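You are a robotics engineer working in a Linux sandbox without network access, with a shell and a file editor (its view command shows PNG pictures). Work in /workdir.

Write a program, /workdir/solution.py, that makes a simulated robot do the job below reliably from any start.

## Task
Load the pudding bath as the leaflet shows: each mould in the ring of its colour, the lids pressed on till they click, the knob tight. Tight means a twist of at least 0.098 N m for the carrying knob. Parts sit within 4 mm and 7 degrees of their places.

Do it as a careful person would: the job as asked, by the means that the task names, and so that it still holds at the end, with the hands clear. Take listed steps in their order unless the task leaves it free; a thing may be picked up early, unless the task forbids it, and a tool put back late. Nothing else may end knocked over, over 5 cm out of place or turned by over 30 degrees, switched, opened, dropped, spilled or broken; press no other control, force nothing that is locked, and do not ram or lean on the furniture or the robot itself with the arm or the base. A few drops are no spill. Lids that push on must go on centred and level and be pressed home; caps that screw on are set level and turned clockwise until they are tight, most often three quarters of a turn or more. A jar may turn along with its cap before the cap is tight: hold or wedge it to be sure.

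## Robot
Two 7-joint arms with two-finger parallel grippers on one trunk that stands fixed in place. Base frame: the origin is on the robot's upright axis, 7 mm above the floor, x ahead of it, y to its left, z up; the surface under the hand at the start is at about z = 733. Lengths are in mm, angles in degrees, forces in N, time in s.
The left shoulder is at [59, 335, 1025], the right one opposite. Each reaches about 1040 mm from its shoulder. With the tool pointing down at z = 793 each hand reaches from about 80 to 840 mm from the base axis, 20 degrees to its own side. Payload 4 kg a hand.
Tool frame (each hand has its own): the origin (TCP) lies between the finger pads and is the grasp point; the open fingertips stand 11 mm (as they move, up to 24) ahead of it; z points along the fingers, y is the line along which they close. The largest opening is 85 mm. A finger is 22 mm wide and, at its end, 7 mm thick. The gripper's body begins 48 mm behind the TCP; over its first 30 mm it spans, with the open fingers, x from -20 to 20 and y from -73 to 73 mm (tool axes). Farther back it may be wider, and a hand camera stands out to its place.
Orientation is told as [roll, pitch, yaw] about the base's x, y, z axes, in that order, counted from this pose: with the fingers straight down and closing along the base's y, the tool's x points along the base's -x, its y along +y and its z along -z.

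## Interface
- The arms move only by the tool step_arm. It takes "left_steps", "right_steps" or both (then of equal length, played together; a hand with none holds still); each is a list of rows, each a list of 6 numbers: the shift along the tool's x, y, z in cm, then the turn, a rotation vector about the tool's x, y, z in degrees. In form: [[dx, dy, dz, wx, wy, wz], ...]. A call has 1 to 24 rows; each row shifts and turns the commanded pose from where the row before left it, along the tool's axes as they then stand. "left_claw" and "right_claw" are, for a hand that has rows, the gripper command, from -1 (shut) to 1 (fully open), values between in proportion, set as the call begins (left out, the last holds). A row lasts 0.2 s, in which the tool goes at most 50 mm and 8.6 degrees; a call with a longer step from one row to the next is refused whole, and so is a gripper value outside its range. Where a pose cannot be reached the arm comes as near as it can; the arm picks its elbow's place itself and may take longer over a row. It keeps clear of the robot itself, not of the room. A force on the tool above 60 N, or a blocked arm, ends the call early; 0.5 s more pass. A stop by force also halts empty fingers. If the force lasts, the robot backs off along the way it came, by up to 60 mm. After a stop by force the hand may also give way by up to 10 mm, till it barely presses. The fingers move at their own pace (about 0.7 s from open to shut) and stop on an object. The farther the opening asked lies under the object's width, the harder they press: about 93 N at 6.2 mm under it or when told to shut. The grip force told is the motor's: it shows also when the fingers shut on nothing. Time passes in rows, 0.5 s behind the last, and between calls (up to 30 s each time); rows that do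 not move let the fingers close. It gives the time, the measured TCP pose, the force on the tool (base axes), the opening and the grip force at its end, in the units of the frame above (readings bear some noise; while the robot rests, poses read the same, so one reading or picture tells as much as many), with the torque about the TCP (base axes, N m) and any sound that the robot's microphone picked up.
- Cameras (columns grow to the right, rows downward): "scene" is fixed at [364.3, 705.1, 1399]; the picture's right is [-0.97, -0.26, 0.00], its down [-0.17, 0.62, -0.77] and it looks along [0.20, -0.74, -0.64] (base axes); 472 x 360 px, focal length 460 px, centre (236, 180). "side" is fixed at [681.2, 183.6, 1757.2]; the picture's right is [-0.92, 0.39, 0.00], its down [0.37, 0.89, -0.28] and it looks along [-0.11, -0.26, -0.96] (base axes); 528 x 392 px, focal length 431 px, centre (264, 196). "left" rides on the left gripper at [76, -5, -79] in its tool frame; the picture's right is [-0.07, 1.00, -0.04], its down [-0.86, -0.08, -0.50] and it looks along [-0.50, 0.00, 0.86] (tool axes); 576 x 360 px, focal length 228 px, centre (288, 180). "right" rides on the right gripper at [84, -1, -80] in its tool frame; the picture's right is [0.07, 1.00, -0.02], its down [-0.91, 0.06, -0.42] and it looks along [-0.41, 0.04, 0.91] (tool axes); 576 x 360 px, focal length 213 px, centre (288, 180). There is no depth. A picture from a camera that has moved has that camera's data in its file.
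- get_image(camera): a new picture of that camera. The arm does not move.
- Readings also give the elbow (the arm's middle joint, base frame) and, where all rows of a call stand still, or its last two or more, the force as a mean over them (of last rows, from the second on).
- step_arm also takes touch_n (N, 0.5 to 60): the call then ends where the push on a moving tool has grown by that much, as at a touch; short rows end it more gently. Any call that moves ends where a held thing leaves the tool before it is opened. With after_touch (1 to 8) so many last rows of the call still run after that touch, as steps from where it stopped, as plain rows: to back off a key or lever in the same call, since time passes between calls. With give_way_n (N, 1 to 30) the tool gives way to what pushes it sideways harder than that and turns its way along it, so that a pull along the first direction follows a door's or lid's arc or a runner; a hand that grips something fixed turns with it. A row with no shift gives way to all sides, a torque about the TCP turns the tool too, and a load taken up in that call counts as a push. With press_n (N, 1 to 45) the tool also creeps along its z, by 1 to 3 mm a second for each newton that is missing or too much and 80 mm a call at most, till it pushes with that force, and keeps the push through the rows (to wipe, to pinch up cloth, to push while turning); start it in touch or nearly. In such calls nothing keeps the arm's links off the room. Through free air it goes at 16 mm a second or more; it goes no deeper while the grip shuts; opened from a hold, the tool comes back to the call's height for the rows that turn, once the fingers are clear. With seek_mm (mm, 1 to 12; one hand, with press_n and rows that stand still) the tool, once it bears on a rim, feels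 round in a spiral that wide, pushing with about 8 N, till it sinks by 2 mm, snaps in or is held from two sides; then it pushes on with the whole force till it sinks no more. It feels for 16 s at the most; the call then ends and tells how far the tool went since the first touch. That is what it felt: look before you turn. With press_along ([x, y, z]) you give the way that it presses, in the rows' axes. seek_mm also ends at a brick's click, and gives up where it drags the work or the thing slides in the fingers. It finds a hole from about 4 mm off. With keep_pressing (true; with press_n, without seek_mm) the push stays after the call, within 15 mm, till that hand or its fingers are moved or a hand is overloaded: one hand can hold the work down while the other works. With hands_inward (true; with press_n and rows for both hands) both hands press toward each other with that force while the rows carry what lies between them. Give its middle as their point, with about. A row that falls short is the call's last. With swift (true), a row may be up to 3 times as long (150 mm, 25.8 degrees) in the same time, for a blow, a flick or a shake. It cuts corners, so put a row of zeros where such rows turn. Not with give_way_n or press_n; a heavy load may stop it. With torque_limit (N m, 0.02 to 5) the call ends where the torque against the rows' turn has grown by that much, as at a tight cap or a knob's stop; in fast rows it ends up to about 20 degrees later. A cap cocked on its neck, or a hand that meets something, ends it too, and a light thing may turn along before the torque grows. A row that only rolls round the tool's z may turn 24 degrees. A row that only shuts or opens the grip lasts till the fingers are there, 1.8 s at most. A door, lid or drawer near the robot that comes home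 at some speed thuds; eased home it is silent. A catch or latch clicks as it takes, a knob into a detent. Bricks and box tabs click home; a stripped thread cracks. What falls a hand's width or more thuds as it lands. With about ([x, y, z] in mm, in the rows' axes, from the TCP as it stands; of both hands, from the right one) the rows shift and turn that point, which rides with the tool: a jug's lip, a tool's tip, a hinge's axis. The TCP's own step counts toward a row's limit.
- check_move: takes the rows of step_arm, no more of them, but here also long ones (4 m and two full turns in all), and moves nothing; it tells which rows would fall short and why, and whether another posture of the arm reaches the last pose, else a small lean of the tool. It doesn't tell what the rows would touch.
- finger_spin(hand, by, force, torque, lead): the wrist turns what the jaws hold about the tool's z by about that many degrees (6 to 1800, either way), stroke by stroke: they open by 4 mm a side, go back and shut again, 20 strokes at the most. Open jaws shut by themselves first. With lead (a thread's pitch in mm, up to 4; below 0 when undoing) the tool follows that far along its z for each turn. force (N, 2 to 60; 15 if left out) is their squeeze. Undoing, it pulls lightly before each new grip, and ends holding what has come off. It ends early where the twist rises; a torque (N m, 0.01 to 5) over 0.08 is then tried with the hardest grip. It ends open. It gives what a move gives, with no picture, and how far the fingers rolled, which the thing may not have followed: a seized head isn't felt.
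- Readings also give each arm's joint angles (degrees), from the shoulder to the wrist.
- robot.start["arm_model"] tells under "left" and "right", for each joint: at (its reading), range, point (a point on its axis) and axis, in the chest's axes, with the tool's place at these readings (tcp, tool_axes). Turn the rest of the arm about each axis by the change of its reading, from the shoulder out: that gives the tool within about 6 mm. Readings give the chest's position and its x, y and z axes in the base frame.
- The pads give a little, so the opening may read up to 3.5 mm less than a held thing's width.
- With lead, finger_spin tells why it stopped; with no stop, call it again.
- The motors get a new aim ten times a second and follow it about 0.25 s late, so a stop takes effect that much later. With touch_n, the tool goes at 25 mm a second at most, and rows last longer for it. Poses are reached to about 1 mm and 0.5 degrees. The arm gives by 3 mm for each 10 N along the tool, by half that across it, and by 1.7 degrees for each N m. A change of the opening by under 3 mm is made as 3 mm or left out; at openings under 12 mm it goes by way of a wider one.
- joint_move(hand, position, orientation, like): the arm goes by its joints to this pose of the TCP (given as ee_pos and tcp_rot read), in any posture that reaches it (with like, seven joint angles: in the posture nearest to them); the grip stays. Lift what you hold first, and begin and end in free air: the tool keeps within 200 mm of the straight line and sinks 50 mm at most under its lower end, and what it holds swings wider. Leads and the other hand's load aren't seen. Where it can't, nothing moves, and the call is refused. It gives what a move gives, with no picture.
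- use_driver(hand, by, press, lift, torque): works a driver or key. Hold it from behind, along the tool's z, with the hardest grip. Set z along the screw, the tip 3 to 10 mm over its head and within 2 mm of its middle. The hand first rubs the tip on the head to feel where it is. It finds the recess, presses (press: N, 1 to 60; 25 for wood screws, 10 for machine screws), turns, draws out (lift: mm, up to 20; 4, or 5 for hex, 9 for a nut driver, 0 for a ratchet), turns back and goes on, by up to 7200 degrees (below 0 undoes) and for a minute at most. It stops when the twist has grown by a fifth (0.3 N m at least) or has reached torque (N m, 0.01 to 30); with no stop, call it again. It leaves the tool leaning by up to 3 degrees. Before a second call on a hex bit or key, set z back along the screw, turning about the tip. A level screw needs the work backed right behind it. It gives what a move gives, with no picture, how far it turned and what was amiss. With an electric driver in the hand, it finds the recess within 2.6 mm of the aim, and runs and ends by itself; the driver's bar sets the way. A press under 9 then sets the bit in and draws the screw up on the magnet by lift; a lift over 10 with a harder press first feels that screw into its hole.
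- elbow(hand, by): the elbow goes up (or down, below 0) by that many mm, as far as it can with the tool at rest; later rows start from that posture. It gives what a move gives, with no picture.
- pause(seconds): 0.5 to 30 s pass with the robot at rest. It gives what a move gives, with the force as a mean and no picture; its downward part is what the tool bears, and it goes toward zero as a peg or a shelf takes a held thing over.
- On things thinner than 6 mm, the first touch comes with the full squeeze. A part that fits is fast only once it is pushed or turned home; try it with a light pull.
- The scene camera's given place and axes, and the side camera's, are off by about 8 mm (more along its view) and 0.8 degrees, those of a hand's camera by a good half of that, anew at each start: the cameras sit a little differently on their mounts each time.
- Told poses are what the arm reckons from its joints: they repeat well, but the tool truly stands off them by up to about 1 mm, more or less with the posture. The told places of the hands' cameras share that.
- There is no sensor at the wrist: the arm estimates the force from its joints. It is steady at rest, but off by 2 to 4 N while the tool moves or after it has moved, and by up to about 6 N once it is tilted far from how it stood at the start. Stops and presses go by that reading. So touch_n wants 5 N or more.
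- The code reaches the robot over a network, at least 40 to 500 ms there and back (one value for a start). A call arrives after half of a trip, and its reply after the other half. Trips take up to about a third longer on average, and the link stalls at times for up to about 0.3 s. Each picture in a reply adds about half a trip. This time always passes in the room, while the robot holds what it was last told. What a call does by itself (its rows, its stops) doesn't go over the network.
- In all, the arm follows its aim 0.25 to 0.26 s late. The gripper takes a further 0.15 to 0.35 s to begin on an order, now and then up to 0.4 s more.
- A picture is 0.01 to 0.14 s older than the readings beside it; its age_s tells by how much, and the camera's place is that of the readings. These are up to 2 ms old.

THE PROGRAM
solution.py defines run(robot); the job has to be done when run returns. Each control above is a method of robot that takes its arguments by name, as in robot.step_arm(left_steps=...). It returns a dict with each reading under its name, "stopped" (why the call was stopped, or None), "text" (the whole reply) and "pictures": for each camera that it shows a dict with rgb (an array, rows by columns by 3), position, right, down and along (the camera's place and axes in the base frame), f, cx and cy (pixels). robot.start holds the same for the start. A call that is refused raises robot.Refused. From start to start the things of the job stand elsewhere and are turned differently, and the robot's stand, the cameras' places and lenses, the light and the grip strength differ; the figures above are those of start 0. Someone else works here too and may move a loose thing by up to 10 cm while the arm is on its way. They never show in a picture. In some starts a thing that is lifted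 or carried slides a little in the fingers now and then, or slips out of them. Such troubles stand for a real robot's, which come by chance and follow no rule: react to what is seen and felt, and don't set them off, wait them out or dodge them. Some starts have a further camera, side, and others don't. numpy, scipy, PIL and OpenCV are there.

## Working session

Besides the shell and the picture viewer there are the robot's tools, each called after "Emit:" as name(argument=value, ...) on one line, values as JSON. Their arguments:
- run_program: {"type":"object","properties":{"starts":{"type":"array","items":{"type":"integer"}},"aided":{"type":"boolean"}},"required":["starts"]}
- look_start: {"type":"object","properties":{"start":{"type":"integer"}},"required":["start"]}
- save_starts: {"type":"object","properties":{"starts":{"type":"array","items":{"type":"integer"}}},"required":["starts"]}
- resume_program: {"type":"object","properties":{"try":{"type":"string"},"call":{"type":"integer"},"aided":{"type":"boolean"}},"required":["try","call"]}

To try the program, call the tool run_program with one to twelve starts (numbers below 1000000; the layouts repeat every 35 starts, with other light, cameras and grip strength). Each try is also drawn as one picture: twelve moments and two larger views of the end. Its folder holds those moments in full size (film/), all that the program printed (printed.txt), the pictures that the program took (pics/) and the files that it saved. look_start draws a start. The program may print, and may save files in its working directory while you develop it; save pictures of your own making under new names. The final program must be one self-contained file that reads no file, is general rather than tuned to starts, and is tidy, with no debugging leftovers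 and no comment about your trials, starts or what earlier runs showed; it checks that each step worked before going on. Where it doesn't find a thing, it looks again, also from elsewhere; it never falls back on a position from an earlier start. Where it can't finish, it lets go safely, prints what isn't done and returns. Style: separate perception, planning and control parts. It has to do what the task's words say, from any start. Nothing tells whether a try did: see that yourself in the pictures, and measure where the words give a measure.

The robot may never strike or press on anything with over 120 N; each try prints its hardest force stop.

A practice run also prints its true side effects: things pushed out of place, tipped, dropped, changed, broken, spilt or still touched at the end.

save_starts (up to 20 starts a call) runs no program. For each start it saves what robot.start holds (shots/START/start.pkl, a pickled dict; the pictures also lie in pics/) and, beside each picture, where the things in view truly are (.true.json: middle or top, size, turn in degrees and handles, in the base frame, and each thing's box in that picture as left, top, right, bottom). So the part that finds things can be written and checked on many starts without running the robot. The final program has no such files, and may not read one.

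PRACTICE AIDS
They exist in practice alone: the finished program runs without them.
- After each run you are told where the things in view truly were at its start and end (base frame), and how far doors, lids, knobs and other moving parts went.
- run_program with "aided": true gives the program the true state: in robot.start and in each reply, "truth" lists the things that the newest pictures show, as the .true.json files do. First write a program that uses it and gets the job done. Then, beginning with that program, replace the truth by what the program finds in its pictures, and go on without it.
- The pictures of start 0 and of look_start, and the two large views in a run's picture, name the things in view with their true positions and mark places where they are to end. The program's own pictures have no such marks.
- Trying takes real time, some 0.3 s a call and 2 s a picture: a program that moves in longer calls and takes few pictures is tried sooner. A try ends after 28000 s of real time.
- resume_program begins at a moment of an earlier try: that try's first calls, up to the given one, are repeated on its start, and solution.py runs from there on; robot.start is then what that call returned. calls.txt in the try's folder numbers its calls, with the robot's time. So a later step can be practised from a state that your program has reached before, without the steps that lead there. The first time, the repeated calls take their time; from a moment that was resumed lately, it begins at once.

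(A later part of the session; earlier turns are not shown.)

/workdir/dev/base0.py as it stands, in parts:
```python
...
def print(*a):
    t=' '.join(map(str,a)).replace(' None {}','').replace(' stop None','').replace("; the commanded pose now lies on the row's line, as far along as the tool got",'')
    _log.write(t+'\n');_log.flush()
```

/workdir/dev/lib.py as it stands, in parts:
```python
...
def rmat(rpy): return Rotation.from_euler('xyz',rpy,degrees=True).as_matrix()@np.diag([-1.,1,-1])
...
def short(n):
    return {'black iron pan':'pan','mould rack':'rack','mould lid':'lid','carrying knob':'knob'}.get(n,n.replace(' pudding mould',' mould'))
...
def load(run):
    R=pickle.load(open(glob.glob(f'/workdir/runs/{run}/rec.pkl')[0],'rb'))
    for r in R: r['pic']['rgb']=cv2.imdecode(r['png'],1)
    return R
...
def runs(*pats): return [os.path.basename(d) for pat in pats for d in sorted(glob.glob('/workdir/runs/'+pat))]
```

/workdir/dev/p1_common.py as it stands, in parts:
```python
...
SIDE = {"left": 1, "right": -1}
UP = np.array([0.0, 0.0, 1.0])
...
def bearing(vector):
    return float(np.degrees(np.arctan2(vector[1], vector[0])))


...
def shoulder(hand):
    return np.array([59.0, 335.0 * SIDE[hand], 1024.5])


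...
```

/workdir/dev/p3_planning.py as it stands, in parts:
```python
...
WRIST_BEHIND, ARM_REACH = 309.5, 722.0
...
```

```bash
cd /workdir/dev && python - <<'E'
from lib import *
rows=[]
for run in runs('018*','019*'):
    for r in pickle.load(open(f'/workdir/runs/{run}/rec.pkl','rb')):
        h=r['hand'];rd=r['rd'];A=rmat(rd[h+'_tcp_rot']);w=np.array(rd[h+'_ee_pos'])-WRIST_BEHIND*A[:,2]-shoulder(h);e=np.array(rd[h+'_elbow'])-shoulder(h)
        u=w/np.linalg.norm(w);up=UP-u*u[2];up/=np.linalg.norm(up);sd=np.cross(up,u)*SIDE[h]
        rows.append([np.hypot(*w[:2]),w[2],bearing(w)*SIDE[h],np.degrees(np.arctan2(e@sd,e@up)),np.linalg.norm(e),np.linalg.norm(e-w),*rd[h+'_joint angles']])
rows=np.array(rows);np.set_printoptions(suppress=True,linewidth=150)
print(np.percentile(rows,[0,5,25,50,75,95,100],axis=0).round())
print(rows[::60].round())
E
```

```text
[[ 139.   70.  -64.  -78.  419.  313. -175.  -77. -168.   22.  -97.  -63. -152.]
 [ 162.  103.  -55.  -55.  420.  314. -152.  -66. -145.   26.  -58.   27.  -79.]
 [ 387.  134.  -33.  -27.  422.  314. -124.  -33. -116.   61.  -33.   39.  -33.]
 [ 525.  189.  -24.   -0.  423.  314.   -2.   20.  -35.   84.    4.   48.   -3.]
 [ 613.  237.  -10.   11.  424.  315.   22.   44.   -7.  109.   26.   70.   27.]
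 [ 697.  245.    4.   31.  425.  315.   47.   65.   20.  136.   42.   90.   66.]
 [ 704.  248.   22.   56.  426.  315.  121.   71.   63.  145.  148.  104.  143.]]
[[ 300.  236.  -58.    2.  422.  315.   51.    6.   -7.  120.   33.   45.  -80.]
 [ 442.  100.   -6.    1.  422.  315.    5.   35.    0.  106.   -0.   34.    1.]
 [ 629.  182.  -13.    1.  423.  314.   13.   50.    0.   56.    0.   74.    0.]
 [ 140.  242.   -2.   12.  420.  315.   27.  -20.   18.  139.   18.   36.  -21.]
 [ 516.  179.  -17.   33.  422.  315.  -10.   44.  -47.   85.   34.   66.   -4.]
 [ 331.  238.    6.  -15.  422.  314. -153.  -14. -134.  114.  -30.   35.   37.]
 [ 196.  242.  -10.  -10.  422.  315.  -33.  -11.  -34.  132.  -10.   31.    6.]
 [ 654.  169.  -27.  -47.  425.  314. -139.  -61. -129.   47.  -43.   86.   32.]
 [ 695.  143.  -23.   44.  423.  314.   13.   70.  -44.   31.   32.   75.   35.]
 [ 527.  228.   -6.   -7.  422.  315.   13.   34.   14.   79.   -9.   42.    2.]
 [ 535.  104.  -10.   22.  421.  314.   -7.   48.  -29.   85.   45.   29.  -34.]
 [ 397.  116.  -16.   21.  421.  314.  -10.   35.  -35.  113.   43.   18.  -23.]
 [ 677.  118.    1.    0.  422.  314.   -1.   62.    1.   42.   -1.   76.    1.]
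 [ 310.  246.    1.    5.  421.  315.  -30.    8.  -32.  116.    9.   31.   -7.]
 [ 265.  246.  -58.    2.  422.  315.   13.    1.  -44.  123.   32.   46.  -78.]
 [ 687.  190.  -31.   56.  424.  314.   20.   68.  -57.   29.   51.   94.  117.]
 [ 562.  157.  -46.  -11.  425.  314.   56.   43.   18.   77.   12.   45.  -58.]]
```

```bash
cd /workdir/dev && python - <<'E'
from lib import *
for run in runs('017*','018*','019*'):
    R=pickle.load(open(f'/workdir/runs/{run}/rec.pkl','rb'));o=[]
    for h in SIDE:
        J=np.array([r['rd'][h+'_joint angles'] for r in R]);E=np.array([r['rd'][h+'_elbow'] for r in R])
        m=np.abs(J[:,0])>100
        o.append(f"{h[0]} mir {m.sum()}/{len(R)} first {m.argmax()} j1max {np.abs(J[:,0]).max():.0f} j5 {np.abs(J[:,4]).max():.0f} j6min {J[:,5].min():.0f} ez {E[:,2].min():.0f}")
    print(run,' | '.join(o))
E
cat ../runs/01[789]*/log.txt | grep -o "\['[a-z][^]]*\]" | sed 's/[0-9.]\+/N/g' | cut -c1-130 | sort | uniq -c | sort -rn | head -20
```

```text
017_start0 l mir 0/63 first 0 j1max 66 j5 35 j6min 16 ez 1213 | r mir 0/63 first 0 j1max 50 j5 31 j6min 26 ez 1188
017_start1 l mir 0/73 first 0 j1max 74 j5 36 j6min 27 ez 1183 | r mir 0/73 first 0 j1max 68 j5 48 j6min 26 ez 1172
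017_start2 l mir 0/51 first 0 j1max 56 j5 33 j6min 24 ez 1193 | r mir 0/51 first 0 j1max 71 j5 31 j6min 25 ez 1337
017_start3 l mir 0/63 first 0 j1max 78 j5 43 j6min 27 ez 1194 | r mir 0/63 first 0 j1max 49 j5 32 j6min 25 ez 1198
017_start4 l mir 0/66 first 0 j1max 82 j5 35 j6min 8 ez 1276 | r mir 0/66 first 0 j1max 46 j5 38 j6min 26 ez 1185
017_start5 l mir 5/65 first 30 j1max 135 j5 48 j6min 26 ez 1188 | r mir 0/65 first 0 j1max 70 j5 35 j6min 25 ez 1333
017_start6 l mir 0/63 first 0 j1max 65 j5 40 j6min 27 ez 1189 | r mir 0/63 first 0 j1max 55 j5 32 j6min 20 ez 1207
017_start7 l mir 0/63 first 0 j1max 65 j5 41 j6min 27 ez 1183 | r mir 0/63 first 0 j1max 52 j5 34 j6min 26 ez 1184
018_start0 l mir 0/73 first 0 j1max 54 j5 42 j6min 15 ez 1187 | r mir 61/73 first 12 j1max 160 j5 75 j6min 32 ez 1116
018_start14 l mir 1/118 first 102 j1max 121 j5 34 j6min 29 ez 1191 | r mir 57/118 first 11 j1max 162 j5 54 j6min 31 ez 1180
018_start2 l mir 0/99 first 0 j1max 49 j5 47 j6min 27 ez 1182 | r mir 67/99 first 28 j1max 156 j5 70 j6min 29 ez 1130
018_start4 l mir 12/91 first 79 j1max 154 j5 49 j6min 29 ez 1206 | r mir 73/91 first 7 j1max 172 j5 68 j6min 32 ez 1182
018_start5 l mir 0/72 first 0 j1max 41 j5 34 j6min 30 ez 1193 | r mir 65/72 first 7 j1max 160 j5 61 j6min 32 ez 1153
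018_start9 l mir 0/132 first 0 j1max 93 j5 38 j6min 26 ez 1191 | r mir 85/132 first 11 j1max 162 j5 49 j6min 26 ez 1170
019_start1 l mir 0/91 first 0 j1max 87 j5 54 j6min 26 ez 1176 | r mir 40/91 first 28 j1max 175 j5 70 j6min -2 ez 1125
019_start14 l mir 0/69 first 0 j1max 54 j5 33 j6min 14 ez 1194 | r mir 18/69 first 11 j1max 153 j5 57 j6min 29 ez 1179
019_start3 l mir 0/127 first 0 j1max 65 j5 64 j6min 5 ez 1174 | r mir 103/127 first 11 j1max 167 j5 96 j6min 13 ez 1157
019_start6 l mir 0/69 first 0 j1max 51 j5 37 j6min 3 ez 1183 | r mir 1/69 first 11 j1max 124 j5 51 j6min 8 ez 1186
019_start9 l mir 1/72 first 53 j1max 124 j5 159 j6min -67 ez 1184 | r mir 58/72 first 11 j1max 173 j5 97 j6min 19 ez 1134
    127 ['stopped in row N (left hand): the force on the tool changed by as much as was asked; the commanded pose now li']
    119 ['stopped in row N (right hand): the force on the tool changed by as much as was asked; the commanded pose now l']
     37 ['stopped in row N (right hand): the force on the tool changed by as much as was asked; the commanded pose now ']
     37 ['stopped in row N (left hand): the force on the tool changed by as much as was asked; the commanded pose now l']
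     28 ['heard: snap']
      7 ['stopped in row N (left hand): the torque grew by the amount asked; the commanded pose is now the measured one']
      5 ['stopped in row N (right hand): the held thing left the tool; the commanded pose is now the measured one']
      4 ['heard: snap', 'stopped in row N (left hand): the force on the tool changed by as much as was asked; the commanded pose now li']
      3 ['stopped in row N (left hand): the held thing left the tool; the commanded pose is now the measured one']
      3 ['right hand out of reach, approached as far as the arm can: row N (row N: joint N at its end (N is at the shoul']
      2 ['heard: snap', 'stopped in row N (right hand): the force on the tool changed by as much as was asked; the commanded pose now l']
      1 ['stopped in row N (right hand): the torque grew by the amount asked; the commanded pose is now the measured on']
      1 ['heard: thud']
      1 ['heard: thud', 'stopped in row N (left hand): the held thing left the tool; the commanded pose is now the measured one']
```

```bash
cd /workdir/dev && python - <<'E'
from lib import *
import collections
D=collections.defaultdict(list)
for run in runs('017*','018*','019*'):
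    k=None
    for l in open(f'/workdir/runs/{run}/log.txt'):
        if m:=re.search(r'>> .*/set_down:(?:\w+ )?(\w+)',l):k=m[1]
        elif l.startswith('>>'):k=None
        if (m:=re.search(r'= set_down (\S+)',l)) and k:D[k].append(float(m[1]))
for k,v in D.items():print(k,len(v),np.percentile(v,[0,10,50,90,100]).round(1))
for run,n in (('018_start5','lid'),('018_start9','blue mould')):
    R=pickle.load(open(f'/workdir/runs/{run}/rec.pkl','rb'))
    print(list(dict.fromkeys((tuple(t['centre'][:2]),t['yaw']) for r in R[:56] for t in r['truth'] if short(t['name'])==n))[:6])
E
```

```text
rack 17 [-0.7 -0.2  0.3 10.9 25.9]
mould 47 [-1.4 -0.1  0.2  0.9  5.9]
lid 36 [-0.5  0.8  2.   3.   5.7]
knob 8 [-1.4 -1.3 -0.4  0.6  1. ]
[((431.0, 199.0), 1.0), ((562.0, 207.0), 75.0), ((471.0, -73.0), 139.0), ((588.0, -234.0), -109.0), ((647.0, 168.0), 74.0), ((697.0, 153.0), 74.0)]
[((346.0, -6.0), 84.0), ((327.0, 65.0), 84.0)]
```

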